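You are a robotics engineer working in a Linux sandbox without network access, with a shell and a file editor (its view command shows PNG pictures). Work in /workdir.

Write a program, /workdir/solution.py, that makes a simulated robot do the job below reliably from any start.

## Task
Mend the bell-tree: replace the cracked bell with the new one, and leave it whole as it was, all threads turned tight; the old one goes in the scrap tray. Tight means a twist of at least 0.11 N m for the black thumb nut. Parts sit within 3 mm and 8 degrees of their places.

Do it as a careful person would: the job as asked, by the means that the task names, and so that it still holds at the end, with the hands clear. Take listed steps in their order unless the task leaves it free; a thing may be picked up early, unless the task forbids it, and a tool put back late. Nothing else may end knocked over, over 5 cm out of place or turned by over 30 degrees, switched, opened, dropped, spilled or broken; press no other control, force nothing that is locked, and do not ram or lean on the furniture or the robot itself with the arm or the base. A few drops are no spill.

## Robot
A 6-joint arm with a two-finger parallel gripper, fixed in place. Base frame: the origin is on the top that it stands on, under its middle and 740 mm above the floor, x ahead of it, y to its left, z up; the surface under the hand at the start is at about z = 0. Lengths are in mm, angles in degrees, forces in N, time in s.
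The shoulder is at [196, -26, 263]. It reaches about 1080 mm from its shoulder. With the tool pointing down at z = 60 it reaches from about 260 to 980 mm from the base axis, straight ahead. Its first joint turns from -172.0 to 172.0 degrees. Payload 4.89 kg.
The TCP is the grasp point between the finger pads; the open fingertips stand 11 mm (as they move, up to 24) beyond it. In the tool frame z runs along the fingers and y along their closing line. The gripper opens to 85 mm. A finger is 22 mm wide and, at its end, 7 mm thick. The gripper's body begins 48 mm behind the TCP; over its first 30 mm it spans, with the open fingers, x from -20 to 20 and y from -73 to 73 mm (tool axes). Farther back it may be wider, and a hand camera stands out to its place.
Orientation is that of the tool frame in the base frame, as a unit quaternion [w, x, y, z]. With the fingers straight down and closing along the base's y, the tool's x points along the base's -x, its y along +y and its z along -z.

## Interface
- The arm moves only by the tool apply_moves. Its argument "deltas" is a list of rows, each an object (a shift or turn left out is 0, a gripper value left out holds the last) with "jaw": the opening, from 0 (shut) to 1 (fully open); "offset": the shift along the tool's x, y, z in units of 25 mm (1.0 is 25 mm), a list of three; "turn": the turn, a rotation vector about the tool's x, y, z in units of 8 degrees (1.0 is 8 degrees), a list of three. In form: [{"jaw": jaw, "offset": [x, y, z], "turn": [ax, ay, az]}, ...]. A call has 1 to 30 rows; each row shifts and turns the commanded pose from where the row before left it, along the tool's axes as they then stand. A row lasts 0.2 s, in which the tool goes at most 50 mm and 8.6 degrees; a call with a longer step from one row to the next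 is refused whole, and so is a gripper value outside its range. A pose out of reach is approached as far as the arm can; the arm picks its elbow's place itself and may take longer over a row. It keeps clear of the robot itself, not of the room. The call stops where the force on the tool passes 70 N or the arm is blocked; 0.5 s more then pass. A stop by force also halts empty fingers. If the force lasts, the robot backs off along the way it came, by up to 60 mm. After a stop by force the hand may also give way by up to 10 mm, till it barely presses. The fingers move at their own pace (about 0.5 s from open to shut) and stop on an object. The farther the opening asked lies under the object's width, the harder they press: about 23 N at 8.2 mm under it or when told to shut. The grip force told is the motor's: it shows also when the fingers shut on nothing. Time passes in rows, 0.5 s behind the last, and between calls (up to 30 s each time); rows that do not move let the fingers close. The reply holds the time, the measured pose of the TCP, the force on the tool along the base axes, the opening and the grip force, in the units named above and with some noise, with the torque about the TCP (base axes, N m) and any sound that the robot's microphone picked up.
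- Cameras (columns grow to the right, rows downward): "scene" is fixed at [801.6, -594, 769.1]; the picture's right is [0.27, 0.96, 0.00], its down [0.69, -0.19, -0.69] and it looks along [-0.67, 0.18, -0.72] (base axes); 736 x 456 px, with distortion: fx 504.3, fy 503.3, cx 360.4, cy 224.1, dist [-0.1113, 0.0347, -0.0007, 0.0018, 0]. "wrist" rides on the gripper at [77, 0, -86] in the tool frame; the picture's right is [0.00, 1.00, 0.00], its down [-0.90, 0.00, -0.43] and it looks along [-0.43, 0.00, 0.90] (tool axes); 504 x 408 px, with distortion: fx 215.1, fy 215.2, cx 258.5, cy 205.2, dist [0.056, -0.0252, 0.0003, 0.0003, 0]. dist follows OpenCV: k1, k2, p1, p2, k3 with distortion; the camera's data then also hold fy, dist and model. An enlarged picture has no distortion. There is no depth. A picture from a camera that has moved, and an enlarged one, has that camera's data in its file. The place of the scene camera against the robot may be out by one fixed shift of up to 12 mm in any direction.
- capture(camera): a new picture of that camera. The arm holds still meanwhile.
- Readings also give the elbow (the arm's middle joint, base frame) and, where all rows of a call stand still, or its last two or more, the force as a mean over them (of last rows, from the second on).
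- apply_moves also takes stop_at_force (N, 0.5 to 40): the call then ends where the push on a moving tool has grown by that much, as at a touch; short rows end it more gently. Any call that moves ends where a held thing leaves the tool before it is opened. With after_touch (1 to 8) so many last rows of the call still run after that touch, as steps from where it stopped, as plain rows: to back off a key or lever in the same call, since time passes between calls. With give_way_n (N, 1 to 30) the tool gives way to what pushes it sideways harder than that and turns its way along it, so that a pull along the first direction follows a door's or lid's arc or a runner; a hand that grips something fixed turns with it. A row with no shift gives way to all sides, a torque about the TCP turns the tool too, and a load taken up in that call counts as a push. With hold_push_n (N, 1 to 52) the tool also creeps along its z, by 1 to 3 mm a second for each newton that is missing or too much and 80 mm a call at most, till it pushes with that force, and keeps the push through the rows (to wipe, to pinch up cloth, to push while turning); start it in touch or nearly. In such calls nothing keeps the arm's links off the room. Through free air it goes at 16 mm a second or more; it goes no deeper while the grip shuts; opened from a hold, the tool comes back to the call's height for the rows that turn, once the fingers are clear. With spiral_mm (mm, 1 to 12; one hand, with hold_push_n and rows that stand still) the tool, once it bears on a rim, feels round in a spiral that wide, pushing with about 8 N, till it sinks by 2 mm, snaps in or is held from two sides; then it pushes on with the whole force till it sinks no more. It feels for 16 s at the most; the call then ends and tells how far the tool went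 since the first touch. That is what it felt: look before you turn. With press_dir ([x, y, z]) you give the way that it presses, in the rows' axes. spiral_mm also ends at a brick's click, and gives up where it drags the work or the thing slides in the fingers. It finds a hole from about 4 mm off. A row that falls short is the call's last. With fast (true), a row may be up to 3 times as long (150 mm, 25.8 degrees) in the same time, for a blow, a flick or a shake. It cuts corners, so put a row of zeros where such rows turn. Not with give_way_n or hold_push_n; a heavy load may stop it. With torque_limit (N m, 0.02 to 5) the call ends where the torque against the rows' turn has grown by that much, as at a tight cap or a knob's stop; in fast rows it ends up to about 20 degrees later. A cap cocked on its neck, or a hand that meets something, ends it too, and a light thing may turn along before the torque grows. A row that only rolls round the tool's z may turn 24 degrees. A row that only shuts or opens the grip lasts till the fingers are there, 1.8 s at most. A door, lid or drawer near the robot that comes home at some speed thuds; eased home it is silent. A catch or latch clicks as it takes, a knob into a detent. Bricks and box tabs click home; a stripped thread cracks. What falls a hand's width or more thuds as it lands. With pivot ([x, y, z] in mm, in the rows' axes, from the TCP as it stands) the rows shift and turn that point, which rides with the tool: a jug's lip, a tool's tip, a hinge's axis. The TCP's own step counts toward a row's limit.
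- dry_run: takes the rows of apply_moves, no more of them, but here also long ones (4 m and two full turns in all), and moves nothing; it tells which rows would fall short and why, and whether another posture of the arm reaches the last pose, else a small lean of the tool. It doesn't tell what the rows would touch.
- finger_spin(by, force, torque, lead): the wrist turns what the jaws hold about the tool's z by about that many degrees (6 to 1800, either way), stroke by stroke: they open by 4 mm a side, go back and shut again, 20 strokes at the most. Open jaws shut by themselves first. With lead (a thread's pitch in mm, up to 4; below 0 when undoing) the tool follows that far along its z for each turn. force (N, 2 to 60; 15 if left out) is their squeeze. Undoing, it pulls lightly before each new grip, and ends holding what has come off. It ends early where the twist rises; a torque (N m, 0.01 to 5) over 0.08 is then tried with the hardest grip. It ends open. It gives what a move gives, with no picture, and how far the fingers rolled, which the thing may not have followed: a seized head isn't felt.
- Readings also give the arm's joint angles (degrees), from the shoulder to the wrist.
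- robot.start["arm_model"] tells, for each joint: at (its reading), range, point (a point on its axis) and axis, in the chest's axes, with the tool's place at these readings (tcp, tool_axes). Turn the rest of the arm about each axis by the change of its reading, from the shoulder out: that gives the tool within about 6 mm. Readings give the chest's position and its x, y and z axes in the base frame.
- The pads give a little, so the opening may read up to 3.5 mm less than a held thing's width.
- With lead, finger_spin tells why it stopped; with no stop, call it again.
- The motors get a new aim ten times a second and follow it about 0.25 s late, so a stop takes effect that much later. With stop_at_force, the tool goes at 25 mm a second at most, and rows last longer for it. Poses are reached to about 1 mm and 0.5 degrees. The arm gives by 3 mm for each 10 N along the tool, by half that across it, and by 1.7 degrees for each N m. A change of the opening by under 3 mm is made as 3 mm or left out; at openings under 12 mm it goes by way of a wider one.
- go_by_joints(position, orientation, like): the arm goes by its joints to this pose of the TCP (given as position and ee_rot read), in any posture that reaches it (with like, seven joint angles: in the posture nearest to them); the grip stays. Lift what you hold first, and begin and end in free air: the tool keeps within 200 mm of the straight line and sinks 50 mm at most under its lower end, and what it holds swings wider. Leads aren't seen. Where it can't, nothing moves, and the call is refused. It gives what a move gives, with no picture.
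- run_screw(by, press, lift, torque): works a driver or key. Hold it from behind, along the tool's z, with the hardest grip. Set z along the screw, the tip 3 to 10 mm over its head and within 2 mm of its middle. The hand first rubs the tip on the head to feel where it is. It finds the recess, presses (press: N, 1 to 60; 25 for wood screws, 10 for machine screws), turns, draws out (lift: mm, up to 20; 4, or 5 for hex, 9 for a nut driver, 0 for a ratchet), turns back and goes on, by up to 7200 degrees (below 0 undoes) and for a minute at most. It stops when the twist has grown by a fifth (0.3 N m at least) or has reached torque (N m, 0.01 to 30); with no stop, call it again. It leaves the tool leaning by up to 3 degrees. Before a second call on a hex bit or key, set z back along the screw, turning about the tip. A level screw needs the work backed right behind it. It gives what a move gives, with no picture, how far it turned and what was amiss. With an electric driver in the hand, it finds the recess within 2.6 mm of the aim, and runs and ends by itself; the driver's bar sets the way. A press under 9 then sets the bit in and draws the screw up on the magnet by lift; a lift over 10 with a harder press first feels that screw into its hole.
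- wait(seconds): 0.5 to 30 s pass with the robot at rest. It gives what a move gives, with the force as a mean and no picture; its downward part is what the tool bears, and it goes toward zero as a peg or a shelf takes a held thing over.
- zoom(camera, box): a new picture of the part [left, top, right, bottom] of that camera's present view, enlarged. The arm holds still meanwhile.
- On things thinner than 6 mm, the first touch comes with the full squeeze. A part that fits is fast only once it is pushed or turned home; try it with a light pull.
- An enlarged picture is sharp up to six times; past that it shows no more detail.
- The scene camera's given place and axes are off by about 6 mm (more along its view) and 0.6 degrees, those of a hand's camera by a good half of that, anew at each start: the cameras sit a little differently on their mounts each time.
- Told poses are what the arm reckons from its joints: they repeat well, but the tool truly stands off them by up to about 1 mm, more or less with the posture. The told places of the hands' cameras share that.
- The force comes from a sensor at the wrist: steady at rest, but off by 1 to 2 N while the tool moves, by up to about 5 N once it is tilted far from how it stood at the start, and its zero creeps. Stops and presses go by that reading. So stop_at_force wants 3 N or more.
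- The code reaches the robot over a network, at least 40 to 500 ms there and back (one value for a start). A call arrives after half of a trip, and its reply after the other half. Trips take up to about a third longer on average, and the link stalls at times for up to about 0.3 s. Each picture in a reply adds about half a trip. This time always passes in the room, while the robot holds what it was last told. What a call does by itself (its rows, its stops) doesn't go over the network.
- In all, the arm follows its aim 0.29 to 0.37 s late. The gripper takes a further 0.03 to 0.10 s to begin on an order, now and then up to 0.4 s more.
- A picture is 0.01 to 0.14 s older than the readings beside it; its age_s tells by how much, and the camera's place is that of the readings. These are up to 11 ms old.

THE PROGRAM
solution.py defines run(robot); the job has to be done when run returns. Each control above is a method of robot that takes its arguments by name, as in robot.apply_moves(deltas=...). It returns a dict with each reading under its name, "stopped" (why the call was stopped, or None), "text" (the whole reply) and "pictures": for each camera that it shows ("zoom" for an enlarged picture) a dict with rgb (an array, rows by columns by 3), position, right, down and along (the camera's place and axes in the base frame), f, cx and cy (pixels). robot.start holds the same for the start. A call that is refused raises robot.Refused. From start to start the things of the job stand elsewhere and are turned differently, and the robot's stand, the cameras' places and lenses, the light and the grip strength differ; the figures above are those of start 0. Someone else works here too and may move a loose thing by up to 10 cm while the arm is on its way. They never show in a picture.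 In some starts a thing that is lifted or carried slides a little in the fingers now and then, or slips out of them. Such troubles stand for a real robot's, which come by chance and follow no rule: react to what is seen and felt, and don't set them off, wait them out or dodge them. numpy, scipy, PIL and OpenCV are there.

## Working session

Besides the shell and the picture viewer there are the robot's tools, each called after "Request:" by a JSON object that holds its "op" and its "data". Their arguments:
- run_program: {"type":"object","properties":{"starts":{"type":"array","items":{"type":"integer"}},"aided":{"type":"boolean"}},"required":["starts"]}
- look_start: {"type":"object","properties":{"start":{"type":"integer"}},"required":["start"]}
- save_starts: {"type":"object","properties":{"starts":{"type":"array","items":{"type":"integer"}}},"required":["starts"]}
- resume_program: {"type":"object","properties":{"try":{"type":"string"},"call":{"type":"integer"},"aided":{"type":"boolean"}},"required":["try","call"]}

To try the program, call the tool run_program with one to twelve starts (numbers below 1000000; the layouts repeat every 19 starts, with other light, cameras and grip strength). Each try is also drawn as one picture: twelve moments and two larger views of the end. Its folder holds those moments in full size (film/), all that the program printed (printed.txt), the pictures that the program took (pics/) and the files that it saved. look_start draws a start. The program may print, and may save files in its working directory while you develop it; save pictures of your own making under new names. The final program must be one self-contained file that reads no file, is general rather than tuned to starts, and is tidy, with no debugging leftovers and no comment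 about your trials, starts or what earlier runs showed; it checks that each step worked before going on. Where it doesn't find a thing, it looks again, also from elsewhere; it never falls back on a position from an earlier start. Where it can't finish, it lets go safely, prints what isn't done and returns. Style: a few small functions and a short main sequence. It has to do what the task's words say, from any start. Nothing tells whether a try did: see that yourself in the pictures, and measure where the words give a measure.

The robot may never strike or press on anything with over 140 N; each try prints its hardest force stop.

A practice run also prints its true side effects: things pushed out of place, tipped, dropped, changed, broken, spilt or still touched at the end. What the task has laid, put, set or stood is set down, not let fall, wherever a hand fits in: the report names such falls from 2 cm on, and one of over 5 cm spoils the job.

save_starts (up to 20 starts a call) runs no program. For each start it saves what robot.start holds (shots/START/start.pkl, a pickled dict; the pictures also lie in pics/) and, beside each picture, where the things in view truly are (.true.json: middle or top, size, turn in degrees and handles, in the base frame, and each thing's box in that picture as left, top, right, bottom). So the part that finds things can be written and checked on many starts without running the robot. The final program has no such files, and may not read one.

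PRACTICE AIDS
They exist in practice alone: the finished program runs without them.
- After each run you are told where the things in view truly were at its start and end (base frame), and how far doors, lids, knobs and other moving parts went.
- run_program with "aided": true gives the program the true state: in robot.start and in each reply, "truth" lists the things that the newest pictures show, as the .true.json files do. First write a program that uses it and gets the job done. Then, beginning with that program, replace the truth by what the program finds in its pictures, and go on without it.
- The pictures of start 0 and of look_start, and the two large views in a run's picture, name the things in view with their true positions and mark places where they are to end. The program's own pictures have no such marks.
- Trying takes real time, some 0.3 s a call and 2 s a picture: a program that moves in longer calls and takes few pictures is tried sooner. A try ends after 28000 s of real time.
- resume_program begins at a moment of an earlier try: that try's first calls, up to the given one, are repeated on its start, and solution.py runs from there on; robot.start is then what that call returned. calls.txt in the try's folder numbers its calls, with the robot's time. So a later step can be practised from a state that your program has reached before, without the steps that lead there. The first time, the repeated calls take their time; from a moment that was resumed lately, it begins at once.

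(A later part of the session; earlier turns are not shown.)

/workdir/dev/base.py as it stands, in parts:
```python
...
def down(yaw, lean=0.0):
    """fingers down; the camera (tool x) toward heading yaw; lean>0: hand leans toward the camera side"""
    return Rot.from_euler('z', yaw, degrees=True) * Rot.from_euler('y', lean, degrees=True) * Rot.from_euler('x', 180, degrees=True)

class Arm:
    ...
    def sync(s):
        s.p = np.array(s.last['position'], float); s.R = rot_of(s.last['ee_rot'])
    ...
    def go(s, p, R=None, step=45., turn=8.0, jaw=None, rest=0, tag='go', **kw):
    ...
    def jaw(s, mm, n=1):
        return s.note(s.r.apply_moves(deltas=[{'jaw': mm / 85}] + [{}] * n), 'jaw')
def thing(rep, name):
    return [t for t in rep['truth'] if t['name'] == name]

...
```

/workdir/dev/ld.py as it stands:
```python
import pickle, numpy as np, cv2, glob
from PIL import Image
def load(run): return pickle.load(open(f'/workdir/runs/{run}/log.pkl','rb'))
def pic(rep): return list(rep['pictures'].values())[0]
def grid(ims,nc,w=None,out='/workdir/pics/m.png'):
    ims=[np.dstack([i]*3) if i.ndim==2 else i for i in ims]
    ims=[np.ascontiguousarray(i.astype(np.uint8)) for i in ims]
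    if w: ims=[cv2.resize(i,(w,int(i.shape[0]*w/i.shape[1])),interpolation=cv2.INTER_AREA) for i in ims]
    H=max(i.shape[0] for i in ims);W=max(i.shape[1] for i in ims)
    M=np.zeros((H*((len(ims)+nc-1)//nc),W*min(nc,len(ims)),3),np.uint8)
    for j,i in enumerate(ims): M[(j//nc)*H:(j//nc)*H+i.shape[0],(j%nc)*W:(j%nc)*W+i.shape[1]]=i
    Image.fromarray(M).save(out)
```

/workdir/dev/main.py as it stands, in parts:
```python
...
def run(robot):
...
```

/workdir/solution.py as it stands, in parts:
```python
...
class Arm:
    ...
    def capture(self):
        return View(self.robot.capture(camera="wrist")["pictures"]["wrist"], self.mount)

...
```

View /workdir/runs/008_start2/film.png

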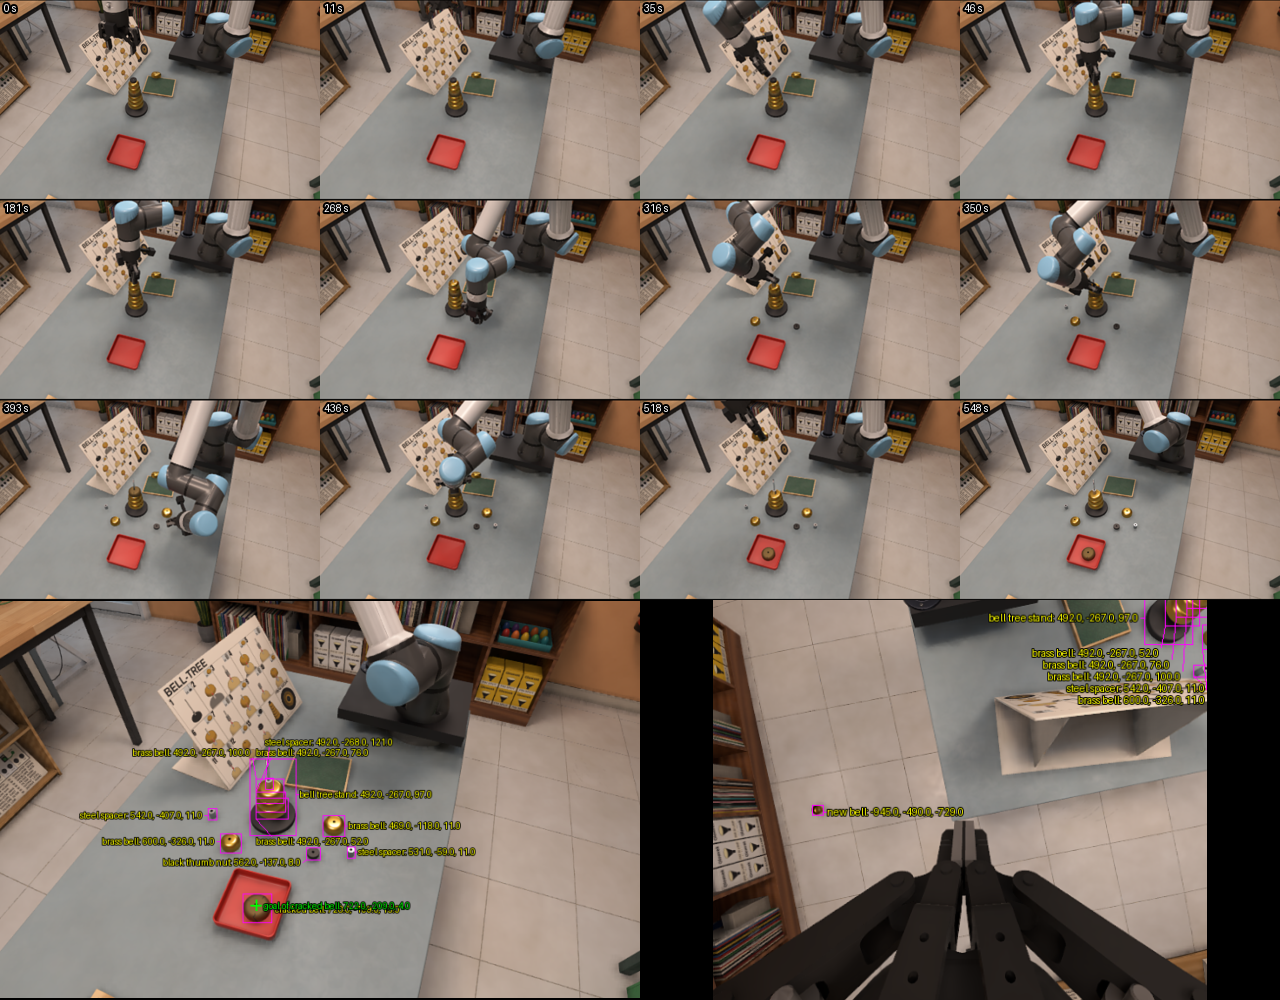

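```bash
cd /workdir; cat > dev/lg.py <<'E'
import pickle, sys, glob, numpy as np, cv2
sys.path.insert(0,'/workdir/dev')
from ld import grid
np.set_printoptions(suppress=True,linewidth=200,precision=2)
_c={}
def log(run):
    if run not in _c: _c.clear(); _c[run]=pickle.load(open(glob.glob(f'/workdir/runs/{run}/log.pkl')[0],'rb'))
    return _c[run]
def picture(run,n):
    p=dict(list(log(run)[n][2]['pictures'].values())[-1]); 
    if p['rgb'].ndim<3: p['rgb']=cv2.imdecode(p['rgb'],1)
    return p
def mount(run):
    import re
    l=[l for l in open(glob.glob(f'/workdir/runs/{run}/trace.txt')[0]) if 'MOUNT' in l]
    return np.array(eval(l[-1].split('MOUNT')[1])) if l else np.zeros(6)
def label(im,t):
    im=im.copy(); cv2.putText(im,str(t),(4,22),0,0.7,(255,0,255),2); return im
if __name__=='__main__':
    ims=[]
    for a in sys.argv[3:]:
        if '_' in a: run=a
        else: ims.append(label(picture(run,int(a))['rgb'],f'{run[4:]} {a}'))
    grid(ims,int(sys.argv[1]),int(sys.argv[2]))
E
python dev/lg.py 4 480 008_start2 183 212 225 228 231 240 243 200; cut -c1-150 runs/008_start2/trace.txt | grep -E 'calib|tall|chart|spot_|finger|measured' | head -30; grep -B1 -A1 -E 'w(4[3-7]|49|5[0-3]|1[4-8])\.' runs/008_start6/trace.txt | grep 'mean force' | cut -c1-90
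```

```text
  = spot_tree V3 -> (0.74,[485.70 -266.70 0.00])
 = tall_points V10 V12 -> <111>
 = tall_points V16 V18 -> []
 = tall_points V22 V24 -> <152>
 = calibrate <12> [489.09 -266.85 0.00] -> ([492.97 -266.92 -0.03],[1.4 1.8 -0.6 -0.0 0.1 -0.0])
 > chart (V10,V16,V22)
  = spot_tray (V10,V16,V22) [492.97 -266.92 -0.03] -> (1.03,[719.43 -208.76 0.00])
  = spot_bell (V10,V16,V22) (<408>,<408>,<408>) [492.97 -266.92 -0.03] -> [252.97 -256.92 20.00]
 < chart tray [719.43 -208.76 0.00] spots 3141 tall 263
  #48 finger t115 p[492.0,-266.5,213.0] F[-0.3,-0.5,-0.6] w41.9  mean force: [-0.18,-0.28,-0.32] ; fingers rolled: -720.0 ; strokes: 6
  #49 finger t181 p[492.7,-267.0,216.2] F[-0.2,-0.5,-0.2] w41.9  mean force: [-0.2,-0.44,-0.27] ; fingers rolled: -720.0 ; strokes: 6
  #50 finger t250 p[493.2,-267.7,218.6] F[-0.4,-0.3,-0.5] w41.9  mean force: [-0.27,-0.1,-0.51] ; fingers rolled: -720.0 ; strokes: 6
  #51 finger t260 p[492.7,-266.4,224.0] F[0.1,0.1,-0.6] w27.6  fingers rolled: -150.0 ; strokes: 2 ; stopped: it has come off its thread and is still 
   < measured nut [562.18 -136.80 8.89] tilt 0.7
   < measured bell 1 [601.42 -326.12 10.97] tilt 0.2
   < measured spacer 1 [542.93 -406.38 6.62] tilt 0.5
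   < measured bell 2 [470.19 -117.93 10.24] tilt 0.2
   < measured spacer 2 [531.54 -58.43 6.50] tilt 0.5
 #157 apply_ t422 p[497.6,-264.1,163.9] F[-0.7,-1.7,-0.7] w5.6  stopped in row 7: the held thing left the tool; the commanded pose is now the measured
  = spot_tray (V183) [719.43 -208.76 0.00] -> (0.68,[705.93 -199.00 0.00])
  = spot_tray (V186) [705.93 -199.00 0.00] -> (0.71,[716.08 -225.25 0.00])
  = spot_tray (V189) [716.08 -225.25 0.00] -> (0.80,[728.98 -198.52 0.00])
   < measured bell 3 [729.03 -198.72 16.10] tilt 0.1
= tall_points V200 V202 -> <5>
 < measured new bell [248.33 -253.95 14.04] tilt 17.2
 < measured new bell [249.30 -253.76 20.15] tilt 20.6
    = spot_tree V228 -> (0.69,[488.42 -267.60 0.00])
    = spot_tree V234 -> (0.52,[487.27 -268.72 0.00])
    = spot_tree V240 -> (0.52,[494.30 -265.19 0.00])
! bring: Mishap('the new bell slipped out of the fingers')
   #41 apply_ t40 p[304.3,-493.6,234.6] F[-0.3,0.2,0.7] w44.1  mean force: [-0.36,0.25,0.3
   #43 apply_ t43 p[304.2,-493.7,209.6] F[0.3,0.5,0.2] w44.1  mean force: [0.13,0.45,0.28]
   #56 apply_ t268 p[163.3,-523.7,27.3] F[0.0,0.4,0.0] w44.4  mean force: [0.16,0.38,-0.03
 #72 apply_ t286 p[309.9,-497.8,188.7] F[0.4,-3.1,1.0] w46.1  mean force: [0.13,-2.35,0.86
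   #78 apply_ t297 p[439.7,-498.5,36.0] F[-0.7,-0.5,-0.7] w60.0  mean force: [-0.79,-0.43,
 #94 apply_ t315 p[310.6,-497.9,187.2] F[-0.5,-0.4,-1.5] w16.5  mean force: [-0.61,-0.54,-
   #100 apply_ t327 p[246.5,-608.7,28.1] F[-0.6,-0.2,-1.1] w32.5  mean force: [-0.93,-0.32
 #116 apply_ t345 p[307.2,-499.2,162.8] F[-1.1,-0.4,-1.6] w52.5  mean force: [-1.05,-0.27,
   #122 apply_ t359 p[390.7,-393.3,26.5] F[-0.9,-1.3,-0.6] w68.4  mean force: [-0.78,-1.19
 #138 apply_ t377 p[311.9,-493.5,162.4] F[-0.8,-0.9,-0.8] w16.5  mean force: [-0.86,-1.2,-
   #144 apply_ t391 p[321.5,-334.4,27.9] F[-0.8,-0.8,-0.8] w32.5  mean force: [-0.8,-0.89,
```

View /workdir/pics/m.png

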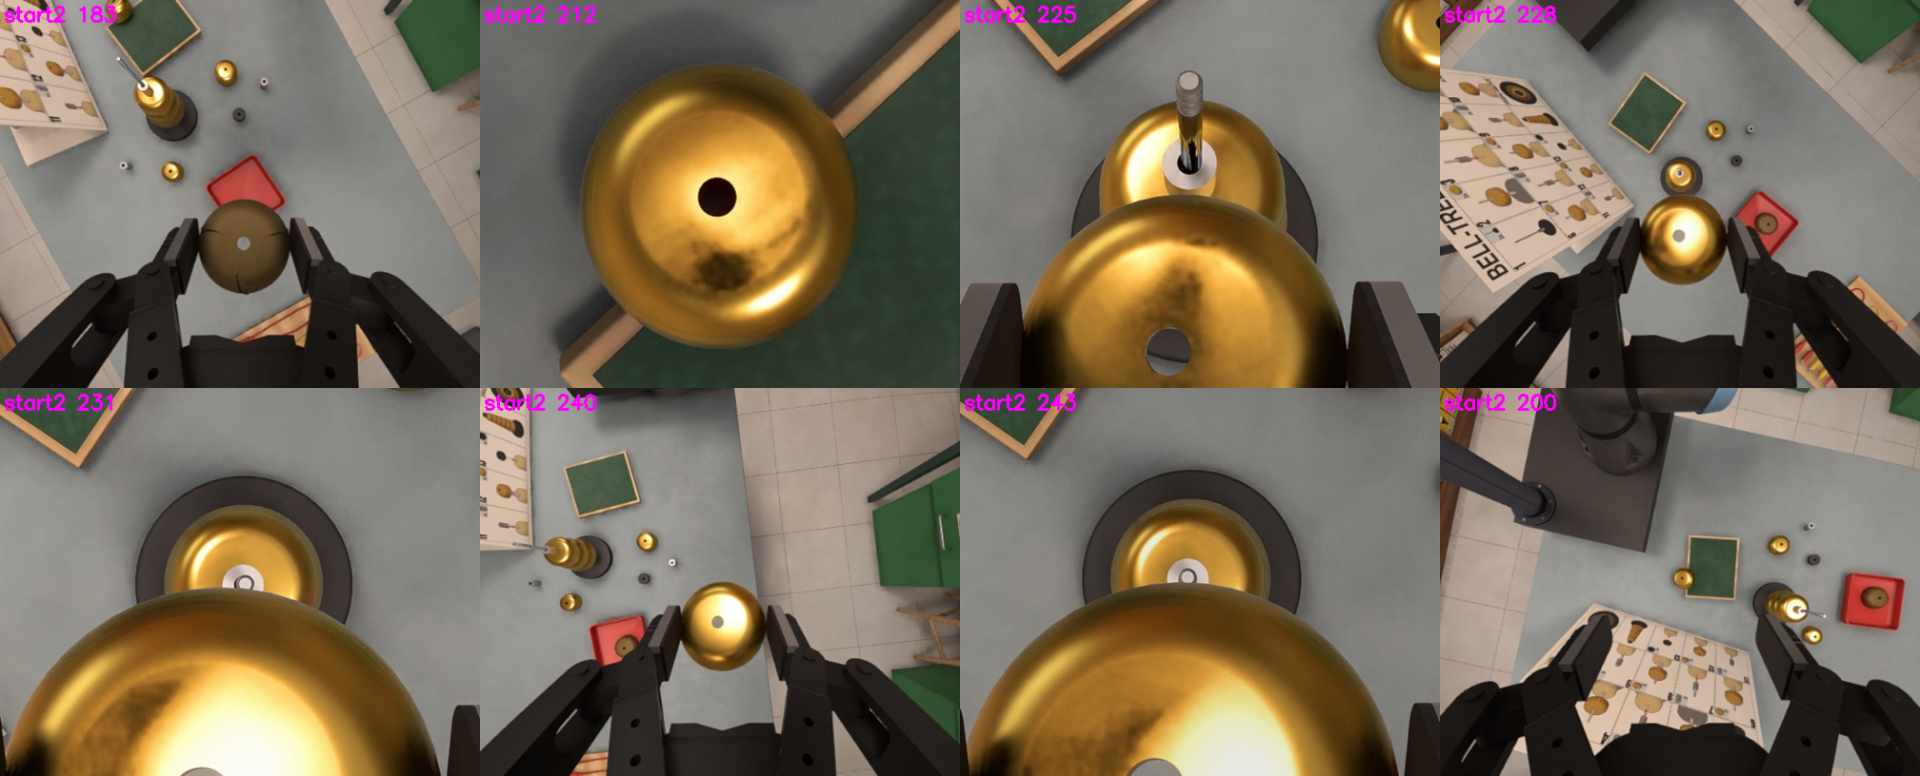

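```bash
cd /workdir; python - <<'E'
import sys; sys.path.insert(0,'dev')
from lg import *
L=log('008_start2')
for n in (183,186,189,212,225,228,231,234,237,240,243):
    r=L[n][2]
    q=[x[2] for x in L[:n] if 'position' in x[2]][-1]
    print(n,q['position'],q['gripper_width'],q['grasp_force'],[(t['centre'],t['yaw'],t['tilt']) for t in r['truth'] if t['name']==('cracked bell' if n<200 else 'new bell')])
print(L[221][2].keys(), len(L[221][2]['truth']))
E
cat dev/base.py > solution.py; cat >> solution.py <<'E'

def run(robot):
    a = Arm(robot)
    a.note = lambda rep, tag='': (setattr(a, 'last', rep), rep)[1]
    out = open('out.txt', 'w')
    def bell():
        t = thing(robot.capture(camera='wrist'), 'new bell')[0]; return np.array(t['centre']), t['yaw'], t['tilt']
    a.go([420, -150, 330], down(170, 0))
    c, yaw, _ = bell()
    H = 170 + (yaw - 170 + 18) % 36 - 18
    a.go([c[0], c[1], 80], down(H, 0))
    for h in (2, 4, 6, 8, 10, 12, 14, 16, 18):
        c, yaw, tilt = bell()
        a.go([c[0], c[1], 12 + 20.5 + h], step=10, rest=1)
        r = a.jaw(0); w1 = r['gripper_width']; r = robot.wait(seconds=2)
        print(h, r['position'], w1, r['gripper_width'], r['grasp_force'], r['force'], bell(), H, file=out)
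        a.jaw(85); a.go([c[0], c[1], 70])
    for dyaw, rise, ahead in ((0, 26, 5.5), (18, 26, 5.5), (0, 24, 5.5), (18, 24, 5.5), (9, 24, 5.5)):
        c, yaw, tilt = bell()
        H = 215 + (yaw + dyaw - 215 + 18) % 36 - 18
        d = np.array([np.cos(np.radians(H)), np.sin(np.radians(H)), 0])
        p = np.r_[c[:2], 12 + rise] - ahead * d
        a.go(p + [0, 0, 50], down(H, -39)); a.go(p, step=10, rest=1)
        r = a.jaw(0)
        print('grip', dyaw, rise, ahead, r['position'], r['gripper_width'], r['force'], file=out)
        r = a.go(p + [0, 0, 12], step=5)
        for k in range(3):
            print('   ', r['position'], r['gripper_width'], r['grasp_force'], bell(), file=out)
            for j in range(3): a.go(p + [0, 25, 12]); r = a.go(p + [0, 0, 12])
        a.go(p + [0, 0, 1], step=3, stop_at_force=4); a.jaw(85); a.go(p + [0, 0, 50])
E
```

```text
183 [748.5, -223.9, 353.3] 56.7 25.7 [([748.0, -224.0, 338.0], 68.0, 14)]
186 [721.8, -169.2, 353.2] 56.7 25.1 [([722.0, -170.0, 337.0], 158.0, 14)]
189 [699.3, -253.7, 352.9] 56.7 25.3 [([699.0, -254.0, 337.0], -23.0, 14)]
212 [235.5, -262.4, 72.2] 85.2 0.0 [([248.0, -254.0, 20.0], -89.0, 20)]
225 [548.9, -302.0, 235.2] 55.2 21.3 [([541.0, -299.0, 217.0], -92.0, 7)]
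228 [550.8, -309.7, 429.1] 55.2 21.3 [([547.0, -308.0, 410.0], -105.0, 17)]
231 [511.5, -292.4, 428.9] 55.2 21.2 [([508.0, -291.0, 410.0], -107.0, 17)]
234 [274.3, -570.2, 429.4] 55.2 21.7 [([272.0, -567.0, 410.0], -142.0, 18)]
237 [508.9, -292.8, 429.5] 55.2 21.7 [([506.0, -291.0, 410.0], -107.0, 17)]
240 [626.8, 66.0, 427.8] 53.9 26.1 [([622.0, 64.0, 407.0], -67.0, 19)]
243 [516.7, -289.2, 428.8] 53.9 25.4 [([512.0, -288.0, 408.0], -107.0, 19)]
dict_keys(['stopped', 'text', 'time', 'position', 'ee_rot', 'force', 'ft_torque', 'gripper_width', 'grasp_force', 'joint angles', 'elbow', "joints allow a turn about the tool's z of", 'chest position', 'chest axes', 'truth', 'pictures']) 14
```

Request:
{"op": "run_program", "data": {"starts": [11], "aided": true}}

```text
start 11: the program ran to its end; ended at 221 s after 211 calls; force stops 0; side effects: none; picture: runs/009_start11/film.png
truly, at the start (base frame, mm): bell tree stand middle [551.0, -286.0, 97.0], turned 159.0 degrees; brass bell middle [551.0, -286.0, 52.0], turned 159.0 degrees; brass bell middle [551.0, -286.0, 75.0], turned 159.0 degrees; brass bell middle [551.0, -286.0, 99.0], turned 159.0 degrees; new bell middle [381.0, -129.0, 23.0], turned -165.0 degrees; brass bell middle [551.0, -286.0, 147.0], turned 159.0 degrees; brass bell middle [551.0, -286.0, 171.0], turned 159.0 degrees; black thumb nut middle [551.0, -286.0, 190.0], turned 159.0 degrees; cracked bell middle [551.0, -286.0, 123.0], turned 159.0 degrees; scrap tray top [731.0, -215.0, 4.0], turned 171.0 degrees; bell tree leaflet middle [234.0, -474.0, 133.0], turned -168.0 degrees; felted board middle [324.0, -175.0, 6.0], turned 176.0 degrees
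truly, at the end (base frame, mm): bell tree stand middle [551.0, -286.0, 97.0], turned 159.0 degrees; brass bell middle [551.0, -286.0, 52.0], turned 159.0 degrees; brass bell middle [551.0, -286.0, 75.0], turned 159.0 degrees; brass bell middle [551.0, -286.0, 99.0], turned 159.0 degrees; new bell middle [366.0, -126.0, 20.0], turned -115.0 degrees; brass bell middle [551.0, -286.0, 147.0], turned 159.0 degrees; brass bell middle [551.0, -286.0, 171.0], turned 159.0 degrees; cracked bell middle [551.0, -286.0, 123.0], turned 159.0 degrees; felted board middle [312.0, -192.0, 6.0], turned 178.0 degrees; bell tree leaflet middle [234.0, -474.0, 133.0], turned -168.0 degrees; scrap tray middle [731.0, -215.0, 13.0], turned 171.0 degrees
```

```bash
cd /workdir; cat runs/009_start11/out.txt | sed 's/array//g; s/  */ /g'
```

```text
2 [381.2, -128.7, 34.0] 54.8 54.8 31.2 [-0.1, -0.1, -0.2] (([ 381., -128., 23.]), -165.0, 0) 159.0
4 [380.6, -128.1, 36.2] 54.8 54.8 30.8 [-0.1, 0.1, 0.1] (([ 381., -128., 23.]), -165.0, 0) 159.0
6 [380.9, -127.8, 38.9] 54.8 54.8 30.4 [0.2, 0.8, 3.5] (([ 382., -128., 23.]), -165.0, 4) 159.0
8 [382.2, -124.7, 41.7] 53.5 53.2 29.5 [-0.2, 1.6, 13.4] (([ 383., -124., 23.]), -165.0, 1) 159.0
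10 [382.8, -123.9, 43.3] 52.5 52.5 30.0 [0.9, 0.2, 0.4] (([ 383., -123., 23.]), -165.0, 1) 159.0
12 [384.1, -123.4, 46.3] 50.8 50.5 28.9 [1.5, 1.8, 17.8] (([ 384., -123., 23.]), -165.0, 1) 159.0
14 [383.3, -122.9, 47.5] 49.2 49.2 30.3 [-3.3, 3.8, 15.6] (([ 384., -123., 23.]), -165.0, 1) 159.0
16 [385.9, -123.7, 57.4] 0.0 0.0 20.6 [2.3, 1.5, 17.6] (([ 390., -113., 20.]), -146.0, 11) 159.0
18 [391.4, -111.2, 55.9] 0.0 0.0 25.0 [0.2, 0.5, 6.8] (([ 395., -101., 18.]), -145.0, 14) 159.0
grip 0 26 5.5 [399.8, -97.7, 42.2] 50.8 [-1.8, -1.2, 5.0]
 [400.2, -97.7, 54.4] 0.0 21.5 (([381., -94., 18.]), -137.0, 16)
 [399.7, -97.2, 50.0] 0.0 22.2 (([ 380., -113., 20.]), -139.0, 21)
 [399.9, -97.6, 50.1] 0.0 22.8 (([ 380., -114., 21.]), -139.0, 21)
grip 18 26 5.5 [390.5, -115.4, 40.5] 54.5 [1.1, 0.1, 8.3]
 [393.7, -115.9, 56.1] 0.0 20.7 (([ 374., -110., 20.]), -142.0, 21)
 [390.9, -116.6, 51.5] 0.0 23.8 (([ 367., -123., 21.]), -109.0, 22)
 [390.5, -116.6, 50.8] 0.0 24.2 (([ 367., -125., 20.]), -111.0, 22)
grip 0 24 5.5 [374.3, -124.0, 36.2] 54.8 [-0.8, -0.8, 1.2]
 [374.9, -124.8, 47.8] 54.8 30.9 (([ 370., -127., 32.]), -117.0, 21)
 [374.5, -125.0, 47.7] 54.8 30.4 (([ 370., -127., 32.]), -117.0, 21)
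 [374.2, -125.1, 47.8] 54.8 31.3 (([ 369., -127., 32.]), -117.0, 21)
grip 18 24 5.5 [372.8, -122.1, 36.8] 56.8 [0.2, 0.1, 4.4]
 [372.6, -122.1, 47.5] 56.0 27.0 (([ 368., -127., 30.]), -119.0, 21)
 [372.4, -122.5, 47.7] 56.0 25.9 (([ 368., -128., 30.]), -119.0, 21)
 [372.2, -122.6, 47.7] 56.0 27.1 (([ 368., -128., 30.]), -119.0, 21)
grip 9 24 5.5 [374.1, -123.7, 36.7] 56.0 [-0.4, 0.9, 4.8]
 [373.2, -124.2, 47.6] 54.0 28.9 (([ 365., -127., 30.]), -116.0, 21)
 [373.6, -124.1, 47.8] 54.0 29.1 (([ 366., -127., 30.]), -116.0, 21)
 [373.8, -124.0, 48.1] 54.0 28.0 (([ 366., -127., 30.]), -116.0, 21)
```

```bash
cd /workdir; python - <<'E'
import sys; sys.path.insert(0,'dev')
from lg import *
L=log('008_start6')
for n,(name,k,r) in enumerate(L):
  if name=='capture' and n>150:
    q=[x[2] for x in L[:n] if 'position' in x[2]][-1]
    print(n,q['position'],q['gripper_width'],q['grasp_force'],[(t['centre'],t['yaw'],t['tilt']) for t in r['truth'] if t['name']=='cracked bell'])
print(q["joints allow a turn about the tool's z of"])
E
for s in 2 6; do echo; grep -E 'G stopped|< reach|> set_down|> pick' runs/008_start$s/trace.txt | grep -A2 set_down | grep -v set_down | grep -v '^--' | cut -c1-75; done;  grep -A1 -E 'w(4[3-7]|49|5[0-3]|1[4-8])\..* mean' runs/008_start2/trace.txt | grep apply | cut -c1-70 | tail -9
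```

```text
167 [351.4, -700.4, 354.4] 55.7 36.6 [([352.0, -697.0, 338.0], 43.0, 13)]
181 [365.4, -681.1, 352.6] 55.7 35.9 [([366.0, -677.0, 337.0], 59.0, 13)]
184 [327.1, -652.3, 353.9] 55.7 35.7 [([331.0, -651.0, 338.0], -16.0, 13)]
193 [365.5, -697.9, 353.5] 55.7 35.7 [([368.0, -695.0, 337.0], 30.0, 13)]
207 [368.6, -679.0, 352.8] 55.7 36.3 [([369.0, -675.0, 337.0], 59.0, 13)]
210 [328.0, -651.8, 354.0] 55.7 36.1 [([331.0, -651.0, 338.0], -16.0, 13)]
219 [366.3, -697.4, 354.0] 55.7 36.8 [([368.0, -694.0, 338.0], 30.0, 13)]
233 [367.7, -678.8, 353.2] 55.7 36.0 [([368.0, -675.0, 337.0], 59.0, 13)]
236 [326.8, -652.3, 354.4] 55.7 35.8 [([330.0, -651.0, 338.0], -16.0, 13)]
[90.0, -250.0]

   < reach [563.0 -136.9 28.0 179.9 0.0 -0.0]
   #57 apply_ t273 p[563.1,-137.3,28.9] F[-0.5,0.1,0.7] w27.6 G stopped in 
   < reach [609.5 -328.6 27.8 166.7 -39.0 -0.0]
   #78 apply_ t304 p[608.7,-328.2,27.4] F[-1.0,-1.1,0.2] w47.1 G stopped in
   < reach [549.8 -409.6 28.8 157.6 -39.0 -0.0]
   #97 apply_ t333 p[549.6,-409.6,28.2] F[0.0,-1.3,-0.1] w16.4 G stopped in
   < reach [478.6 -114.4 26.8 206.0 -39.0 -0.0]
   #117 apply_ t364 p[477.7,-114.4,27.7] F[-1.8,-1.8,-0.2] w49.6 G stopped 
   < reach [539.3 -52.2 28.4 216.8 -39.0 -0.0]
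   #139 apply_ t398 p[538.5,-53.2,27.8] F[-1.6,-1.2,0.8] w16.4 G stopped in
   < reach [729.3 -203.5 29.7 92.4 -39.0 -0.0]
   #193 apply_ t472 p[728.7,-202.8,30.7] F[1.8,1.2,0.4] w56.7 G stopped in 

   < reach [163.7 -523.0 28.0 146.7 0.0 -0.0]
   #55 apply_ t267 p[163.3,-523.7,27.4] F[0.4,0.4,0.5] w28.4 G stopped in r
   < reach [439.6 -497.8 28.9 144.7 -39.0 -0.0]
   #77 apply_ t296 p[439.7,-498.5,36.0] F[-1.1,-0.2,-0.2] w44.1 G stopped i
   < reach [248.1 -609.8 29.4 124.7 -39.0 0.0]
   #99 apply_ t326 p[246.5,-608.7,28.1] F[-0.5,-0.2,-0.4] w16.5 G stopped i
   < reach [390.3 -393.1 26.9 174.2 -39.0 -0.0]
   #121 apply_ t358 p[390.7,-393.3,26.5] F[-0.8,-1.2,-0.6] w52.5 G stopped 
   < reach [321.6 -334.6 28.5 168.6 -39.0 -0.0]
   #143 apply_ t389 p[321.6,-334.4,27.9] F[-0.9,-1.0,-0.2] w16.5 G stopped 
   #59 apply_ t276 p[562.7,-137.0,58.8] F[-0.2,-0.4,-0.7] w44.0  
 #73 apply_ t293 p[499.9,-267.2,187.7] F[-1.2,-1.5,-1.0] w47.1  mean f
 #74 apply_ t296 p[500.6,-267.0,227.6] F[-1.3,-1.1,-2.7] w47.1  
 #92 apply_ t322 p[499.9,-268.8,186.7] F[-0.8,-1.1,-0.5] w16.4  mean f
 #93 apply_ t324 p[499.5,-269.1,228.7] F[-0.6,-1.4,-1.9] w16.4  
 #112 apply_ t352 p[499.0,-268.8,162.9] F[-0.5,-1.1,-1.2] w50.5  mean 
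 #113 apply_ t355 p[498.6,-268.5,226.4] F[-0.7,-1.4,-2.7] w50.5  
 #134 apply_ t385 p[499.7,-263.0,162.5] F[-1.5,-1.4,-0.1] w16.4  mean 
 #135 apply_ t389 p[499.6,-263.4,228.6] F[-1.4,-1.3,-1.1] w16.4  
```

```bash
cd /workdir; cat dev/base.py > solution.py; cat >> solution.py <<'E'

def run(robot):
    a = Arm(robot)
    a.note = lambda rep, tag='': (setattr(a, 'last', rep), rep)[1]
    out = open('out.txt', 'w')
    def bell():
        t = thing(robot.capture(camera='wrist'), 'new bell')[0]; return np.array(t['centre']), t['yaw'], t['tilt']
    a.go([420, -150, 380], down(150, 0))
    c, yaw, _ = bell()
    H = 150 + (yaw - 150 + 18) % 36 - 18
    a.go([c[0], c[1], 280], down(H, 0)); a.go([c[0], c[1], 80]); a.go([c[0], c[1], 34], step=10); a.jaw(0)
    a.go([c[0], c[1], 60], step=10); a.go([520, -30, 60], down(H, 0)); a.go([520, -30, 15], step=3, stop_at_force=4); a.jaw(85); a.go([520, -30, 90])
    for lean, ahead, gap in ((0, 0, 0.5), (-24, 6, 0.5), (-39, 1.5, 0.5), (-24, 6, 2), (-39, 1.5, 3)):
      for dyaw in (4, 8, 13, 18):
        c, yaw, tilt = bell()
        if tilt > 5: print('tilted', file=out); return
        H = 190 + (yaw + dyaw - 190 + 18) % 36 - 18
        d = np.array([np.cos(np.radians(H)), np.sin(np.radians(H)), 0])
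        R = down(H, lean)
        p = np.r_[c[:2], gap] - ahead * d - R.apply([-11 if lean else 0, 0, 20.5])
        a.go(p + [0, 0, 50], R); a.jaw(66); a.go(p + [0, 0, 3], step=10)
        t = a.go(p - [0, 0, 8], step=1, stop_at_force=4)
        a.go(p, rest=1)
        r = a.jaw(0)
        line = f"{lean} gap {gap} d{dyaw} touch {t['position'][2] - p[2] + gap:.1f} F{t['force'][2]} z {r['position'][2] - p[2] + gap:.1f} F{r['force'][2]} w {r['gripper_width']} g {r['grasp_force']}"
        r = a.go(p + [0, 0, 12], step=5); line += f" {r['gripper_width']}"
        up = (R.inv().apply([0, 0, 1.9])).tolist(); dn = [-v for v in up]
        rows = [{'offset': o} for o in ([0, 1.9, 0], [0, 1.9, 0], [0, -1.9, 0], [0, -1.9, 0]) * 4] + [{'offset': o} for o in (up, dn) * 0]
        r = robot.apply_moves(deltas=rows); a.last = r
        if r['stopped']: a.sync()
        b = bell()
        print(line, r['gripper_width'], 'dz', round(b[0][2] - 11 - (r['position'][2] - p[2]), 1), 'tilt', b[2], file=out, flush=True)
        a.go(a.p - [0, 0, 14], step=3, stop_at_force=4); a.jaw(85); a.go(p + [0, 0, 50])
E
```

```text
(no output)
```

Request:
{"op": "run_program", "data": {"starts": [11,30], "aided": true}}

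```text
start 11: the program ran to its end; ended at 415 s after 271 calls; force stops 0; side effects: none; picture: runs/010_start11/film.png
truly, at the start (base frame, mm): bell tree stand middle [551.0, -286.0, 97.0], turned 159.0 degrees; brass bell middle [551.0, -286.0, 52.0], turned 159.0 degrees; brass bell middle [551.0, -286.0, 75.0], turned 159.0 degrees; brass bell middle [551.0, -286.0, 99.0], turned 159.0 degrees; new bell middle [381.0, -129.0, 23.0], turned -165.0 degrees; brass bell middle [551.0, -286.0, 147.0], turned 159.0 degrees; brass bell middle [551.0, -286.0, 171.0], turned 159.0 degrees; black thumb nut middle [551.0, -286.0, 190.0], turned 159.0 degrees; cracked bell middle [551.0, -286.0, 123.0], turned 159.0 degrees; scrap tray top [731.0, -215.0, 4.0], turned 171.0 degrees; bell tree leaflet middle [234.0, -474.0, 133.0], turned -168.0 degrees; felted board middle [324.0, -175.0, 6.0], turned 176.0 degrees
truly, at the end (base frame, mm): bell tree stand middle [551.0, -286.0, 97.0], turned 159.0 degrees; brass bell middle [551.0, -286.0, 52.0], turned 159.0 degrees; brass bell middle [551.0, -286.0, 75.0], turned 159.0 degrees; brass bell middle [551.0, -286.0, 99.0], turned 159.0 degrees; new bell middle [511.0, -18.0, 11.0], turned -157.0 degrees; brass bell middle [551.0, -286.0, 147.0], turned 159.0 degrees; brass bell middle [551.0, -286.0, 171.0], turned 159.0 degrees; black thumb nut middle [551.0, -286.0, 190.0], turned 159.0 degrees; cracked bell middle [551.0, -286.0, 123.0], turned 159.0 degrees; scrap tray top [731.0, -215.0, 4.0], turned 171.0 degrees; felted board middle [324.0, -175.0, 6.0], turned 176.0 degrees; scrap tray middle [731.0, -215.0, 13.0], turned 171.0 degrees

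start 30: the program ran to its end; ended at 405 s after 271 calls; force stops 0; side effects: none; picture: runs/010_start30/film.png
truly, at the start (base frame, mm): bell tree stand middle [551.0, -286.0, 97.0], turned 159.0 degrees; brass bell middle [551.0, -286.0, 52.0], turned 159.0 degrees; brass bell middle [551.0, -286.0, 75.0], turned 159.0 degrees; brass bell middle [551.0, -286.0, 99.0], turned 159.0 degrees; new bell middle [381.0, -129.0, 23.0], turned -165.0 degrees; brass bell middle [551.0, -286.0, 147.0], turned 159.0 degrees; brass bell middle [551.0, -286.0, 171.0], turned 159.0 degrees; black thumb nut middle [551.0, -286.0, 190.0], turned 159.0 degrees; cracked bell middle [551.0, -286.0, 123.0], turned 159.0 degrees; scrap tray top [731.0, -215.0, 4.0], turned 171.0 degrees; bell tree leaflet middle [234.0, -474.0, 133.0], turned -168.0 degrees
truly, at the end (base frame, mm): bell tree stand middle [551.0, -286.0, 97.0], turned 159.0 degrees; brass bell middle [551.0, -286.0, 52.0], turned 159.0 degrees; brass bell middle [551.0, -286.0, 75.0], turned 159.0 degrees; brass bell middle [551.0, -286.0, 99.0], turned 159.0 degrees; new bell middle [514.0, -30.0, 11.0], turned -128.0 degrees; brass bell middle [551.0, -286.0, 147.0], turned 159.0 degrees; brass bell middle [551.0, -286.0, 171.0], turned 159.0 degrees; black thumb nut middle [551.0, -286.0, 190.0], turned 159.0 degrees; cracked bell middle [551.0, -286.0, 123.0], turned 159.0 degrees; scrap tray top [731.0, -215.0, 4.0], turned 171.0 degrees; felted board middle [324.0, -175.0, 6.0], turned 176.0 degrees; scrap tray middle [731.0, -215.0, 13.0], turned 171.0 degrees
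```

```bash
cd /workdir; cat runs/010_start*/out.txt
```

```text
0 gap 0.5 d4 touch -3.3 F0.7 z 0.1 F0.2 w 55.5 g 30.7 55.5 55.5 dz 0.4 tilt 0
0 gap 0.5 d8 touch -3.1 F0.8 z -0.2 F-0.1 w 56.5 g 30.2 56.5 56.5 dz 0.8 tilt 0
0 gap 0.5 d13 touch -3.3 F0.8 z 0.5 F0.0 w 57.2 g 30.3 57.2 57.2 dz 0.2 tilt 0
0 gap 0.5 d18 touch -3.3 F0.9 z 1.0 F-0.2 w 57.2 g 30.8 57.2 57.2 dz -0.8 tilt 0
-24 gap 0.5 d4 touch -3.1 F1.7 z 0.8 F0.8 w 55.5 g 30.6 55.5 55.5 dz -0.2 tilt 0
-24 gap 0.5 d8 touch -2.9 F1.7 z 0.1 F1.1 w 56.5 g 30.8 56.5 56.5 dz 0.6 tilt 0
-24 gap 0.5 d13 touch -3.0 F1.5 z -0.0 F0.8 w 57.2 g 30.2 57.2 57.2 dz 0.0 tilt 0
-24 gap 0.5 d18 touch -3.2 F1.4 z 0.6 F0.8 w 57.2 g 31.2 57.2 57.2 dz 0.1 tilt 0
-39 gap 0.5 d4 touch -2.6 F2.2 z 0.5 F1.2 w 55.2 g 30.7 55.2 55.2 dz 0.7 tilt 0
-39 gap 0.5 d8 touch -2.9 F2.1 z 0.4 F0.9 w 56.5 g 30.7 56.5 56.5 dz 0.1 tilt 0
-39 gap 0.5 d13 touch -2.8 F1.9 z 0.5 F1.3 w 57.2 g 31.0 57.2 57.2 dz -0.2 tilt 0
-39 gap 0.5 d18 touch -2.8 F2.1 z 0.4 F1.0 w 57.2 g 30.4 57.2 57.2 dz 0.1 tilt 0
-24 gap 2 d4 touch -2.8 F1.3 z 1.8 F0.4 w 55.2 g 30.7 55.2 55.2 dz 0.7 tilt 0
-24 gap 2 d8 touch -3.4 F1.7 z 2.7 F0.7 w 56.0 g 30.1 56.0 56.0 dz 0.0 tilt 1
-24 gap 2 d13 touch -3.1 F1.1 z 2.0 F0.2 w 57.2 g 31.0 57.2 57.2 dz -0.4 tilt 0
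-24 gap 2 d18 touch -3.1 F1.1 z 2.0 F0.5 w 57.2 g 30.6 57.2 57.2 dz 0.1 tilt 0
-39 gap 3 d4 touch -2.8 F1.6 z 2.8 F0.7 w 55.2 g 30.8 55.2 55.2 dz 0.7 tilt 0
-39 gap 3 d8 touch -2.9 F1.9 z 2.9 F0.7 w 56.0 g 30.6 56.0 56.0 dz -0.2 tilt 0
-39 gap 3 d13 touch -2.6 F1.7 z 3.4 F2.5 w 56.8 g 29.3 56.0 56.0 dz -0.5 tilt 2
-39 gap 3 d18 touch -2.8 F1.4 z 2.9 F1.4 w 57.2 g 31.0 57.2 57.2 dz 0.6 tilt 0
0 gap 0.5 d4 touch -3.4 F0.9 z 0.1 F-0.3 w 54.3 g 22.5 54.3 54.3 dz 0.2 tilt 0
0 gap 0.5 d8 touch -3.4 F1.3 z 0.0 F0.2 w 56.3 g 22.4 56.3 56.3 dz 0.1 tilt 0
0 gap 0.5 d13 touch -3.2 F1.0 z -0.1 F-0.3 w 57.1 g 22.3 57.1 54.9 dz -0.9 tilt 1
0 gap 0.5 d18 touch -3.5 F0.7 z 0.7 F0.3 w 57.1 g 23.0 57.1 57.1 dz 0.0 tilt 0
-24 gap 0.5 d4 touch -2.8 F2.0 z 0.3 F1.3 w 55.2 g 22.6 54.9 54.9 dz 0.0 tilt 0
-24 gap 0.5 d8 touch -3.3 F1.9 z 1.0 F1.5 w 56.3 g 22.9 56.3 56.3 dz 0.1 tilt 0
-24 gap 0.5 d13 touch -2.9 F1.7 z 0.2 F1.2 w 57.1 g 22.7 57.1 57.1 dz 0.6 tilt 0
-24 gap 0.5 d18 touch -3.2 F1.9 z 0.3 F0.9 w 57.1 g 22.7 57.1 57.1 dz 0.0 tilt 0
-39 gap 0.5 d4 touch -2.6 F2.5 z 0.4 F2.0 w 55.7 g 22.3 55.7 48.4 dz -15.9 tilt 0
-39 gap 0.5 d8 touch -2.5 F2.7 z 0.6 F1.8 w 56.3 g 22.9 56.3 56.3 dz -0.3 tilt 0
-39 gap 0.5 d13 touch -2.7 F2.7 z 0.3 F1.3 w 57.1 g 22.9 57.1 57.1 dz 0.4 tilt 0
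-39 gap 0.5 d18 touch -3.0 F2.6 z 0.4 F1.9 w 57.1 g 23.2 57.1 57.1 dz 0.1 tilt 0
-24 gap 2 d4 touch -2.9 F1.5 z 2.4 F0.8 w 55.2 g 22.6 55.2 55.2 dz -0.8 tilt 0
-24 gap 2 d8 touch -2.9 F1.8 z 1.9 F1.4 w 56.3 g 22.6 56.3 56.3 dz 0.6 tilt 0
-24 gap 2 d13 touch -3.0 F1.7 z 4.2 F6.8 w 56.0 g 22.6 54.9 54.9 dz -2.9 tilt 4
-24 gap 2 d18 touch -3.0 F1.7 z 2.0 F0.7 w 57.1 g 23.0 57.1 57.1 dz 0.2 tilt 0
-39 gap 3 d4 touch -2.7 F2.5 z 3.1 F1.4 w 55.2 g 22.6 55.2 55.2 dz 0.2 tilt 0
-39 gap 3 d8 touch -2.6 F2.4 z 3.2 F0.9 w 56.0 g 22.9 56.0 56.0 dz 0.4 tilt 0
-39 gap 3 d13 touch -2.6 F2.6 z 2.5 F1.4 w 57.1 g 23.0 57.1 57.1 dz 0.9 tilt 0
-39 gap 3 d18 touch -2.7 F2.3 z 2.6 F1.5 w 57.1 g 22.6 57.1 57.1 dz 0.1 tilt 0
```

```bash
cd /workdir; cat dev/base.py > solution.py; cat >> solution.py <<'E'

def run(robot):
    a = Arm(robot)
    a.note = lambda rep, tag='': (setattr(a, 'last', rep), rep)[1]
    out = open('out.txt', 'w')
    def bell():
        t = thing(robot.capture(camera='wrist'), 'new bell')[0]; return np.array(t['centre']), t['yaw'], t['tilt']
    a.go([400, -200, 380], down(170, -20))
    c, yaw, _ = bell()
    H = 180 + (yaw - 180 + 18) % 36 - 18
    a.go([c[0] + 4, c[1], 280], down(H, -20)); a.go([c[0] + 4, c[1], 80]); a.go([c[0] + 4, c[1], c[2] + 12], step=5, stop_at_force=4); a.jaw(0)
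    a.go([c[0], c[1], 60], step=10); a.go([380, -80, 60]); a.go([520, -30, 60]); a.go([520, -30, 15], step=3, stop_at_force=4); a.jaw(85); a.go([520, -30, 90])
    for k in range(36):
        lean, ahead = ((0, 0), (-24, 6), (-39, 1.5))[k % 3]; gap = 0
        c, yaw, tilt = bell()
        if tilt > 5: print('tilted', file=out); return
        H = 180 + (k * 7) % 36
        d = np.array([np.cos(np.radians(H)), np.sin(np.radians(H)), 0])
        R = down(H, lean)
        p = np.r_[c[:2], gap] - ahead * d - R.apply([-11 if lean else 0, 0, 20.5])
        a.go(p + [0, 0, 50], R, jaw=70); a.go(p, step=10, rest=1)
        r = a.jaw(0)
        line = f"{lean} w {r['gripper_width']}"
        q = p - np.r_[c[:2], 0] + [520, -30, 0]
        for goal, step in ((p + [0, 0, 30], 5), (p + [0, 100, 30], 30), (q + [0, 0, 30], 30)):
            r = a.go(goal, step=step); line += f" {r['gripper_width']}"
            if r['stopped']: line += ' LOST'; break
        b = bell()
        print(line, 'slide', np.round(R.inv().apply(b[0] - c - (r['position'] - p))).astype(int), 'tilt', b[2], file=out, flush=True)
        if not r['stopped']: a.go(a.p - [0, 0, 34], step=4, stop_at_force=4)
        a.jaw(85); a.go(a.p + [0, 0, 50])
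E
```

```text
(no output)
```

Request:
{"op": "run_program", "data": {"starts": [2,30], "aided": true}}

```text
start 2: the program ran to its end; ended at 601 s after 397 calls; force stops 0; side effects: none; picture: runs/011_start2/film.png
truly, at the start (base frame, mm): bell tree stand middle [492.0, -267.0, 97.0], turned 121.0 degrees; brass bell middle [492.0, -267.0, 52.0], turned 121.0 degrees; brass bell middle [492.0, -267.0, 75.0], turned 121.0 degrees; brass bell middle [492.0, -267.0, 99.0], turned 121.0 degrees; new bell middle [248.0, -254.0, 20.0], turned -89.0 degrees; brass bell middle [492.0, -267.0, 147.0], turned 121.0 degrees; brass bell middle [492.0, -267.0, 171.0], turned 121.0 degrees; black thumb nut middle [492.0, -267.0, 190.0], turned 121.0 degrees; cracked bell middle [492.0, -267.0, 123.0], turned 121.0 degrees; scrap tray top [722.0, -209.0, 4.0], turned -175.0 degrees; felted board middle [315.0, -211.0, 6.0], turned -171.0 degrees; scrap tray middle [722.0, -209.0, 13.0], turned -175.0 degrees; bell tree leaflet middle [237.0, -482.0, 133.0], turned 175.0 degrees
truly, at the end (base frame, mm): bell tree stand middle [492.0, -267.0, 97.0], turned 121.0 degrees; brass bell middle [492.0, -267.0, 52.0], turned 121.0 degrees; brass bell middle [492.0, -267.0, 75.0], turned 121.0 degrees; brass bell middle [492.0, -267.0, 99.0], turned 121.0 degrees; new bell middle [521.0, -30.0, 11.0], turned -99.0 degrees; brass bell middle [492.0, -267.0, 147.0], turned 121.0 degrees; brass bell middle [492.0, -267.0, 171.0], turned 121.0 degrees; black thumb nut middle [492.0, -267.0, 190.0], turned 121.0 degrees; cracked bell middle [492.0, -267.0, 123.0], turned 121.0 degrees; scrap tray top [722.0, -209.0, 4.0], turned -175.0 degrees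; scrap tray middle [722.0, -209.0, 13.0], turned -175.0 degrees; felted board middle [314.0, -211.0, 6.0], turned -171.0 degrees

start 30: the program ran to its end; ended at 564 s after 406 calls; force stops 0; side effects: none; picture: runs/011_start30/film.png
truly, at the start (base frame, mm): bell tree stand middle [551.0, -286.0, 97.0], turned 159.0 degrees; brass bell middle [551.0, -286.0, 52.0], turned 159.0 degrees; brass bell middle [551.0, -286.0, 75.0], turned 159.0 degrees; brass bell middle [551.0, -286.0, 99.0], turned 159.0 degrees; new bell middle [381.0, -129.0, 23.0], turned -165.0 degrees; brass bell middle [551.0, -286.0, 147.0], turned 159.0 degrees; brass bell middle [551.0, -286.0, 171.0], turned 159.0 degrees; black thumb nut middle [551.0, -286.0, 190.0], turned 159.0 degrees; cracked bell middle [551.0, -286.0, 123.0], turned 159.0 degrees; scrap tray top [731.0, -215.0, 4.0], turned 171.0 degrees; bell tree leaflet middle [234.0, -474.0, 133.0], turned -168.0 degrees
truly, at the end (base frame, mm): bell tree stand middle [551.0, -286.0, 97.0], turned 159.0 degrees; brass bell middle [551.0, -286.0, 52.0], turned 159.0 degrees; brass bell middle [551.0, -286.0, 75.0], turned 159.0 degrees; brass bell middle [551.0, -286.0, 99.0], turned 159.0 degrees; new bell middle [520.0, -29.0, 11.0], turned -164.0 degrees; brass bell middle [551.0, -286.0, 147.0], turned 159.0 degrees; brass bell middle [551.0, -286.0, 171.0], turned 159.0 degrees; black thumb nut middle [551.0, -286.0, 190.0], turned 159.0 degrees; cracked bell middle [551.0, -286.0, 123.0], turned 159.0 degrees; scrap tray top [731.0, -215.0, 4.0], turned 171.0 degrees; felted board middle [324.0, -175.0, 6.0], turned 176.0 degrees; scrap tray middle [731.0, -215.0, 13.0],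 turned 171.0 degrees
```

```bash
cd /workdir; for f in runs/011_start*/out.txt; do wc -l $f; awk '{d=$3-$(6); if ($0~/LOST|tilted/ || d>0.4 || d<-0.4 || $NF>0 || $0 ~ /\[.*[2-9].*\]/) print NR, $0}' $f; done
```

```text
36 runs/011_start2/out.txt
1 0 w 57.4 57.4 5.9 LOST slide [ 0 -7 30] tilt 0
3 -39 w 57.4 57.4 57.4 0.0 LOST slide [-22   0  21] tilt 0
6 -39 w 56.7 0.0 LOST slide [-18   0  23] tilt 0
14 -24 w 56.4 56.4 0.0 LOST slide [ -1 -43  33] tilt 0
19 0 w 55.2 55.2 52.1 0.0 LOST slide [-2  2 30] tilt 0
22 0 w 57.4 57.4 0.0 LOST slide [  1 -74  30] tilt 0
36 runs/011_start30/out.txt
6 -39 w 57.1 57.1 57.1 0.0 LOST slide [-58  64  -9] tilt 0
29 -24 w 54.9 54.9 54.9 29.1 LOST slide [-21  26  23] tilt 0
```

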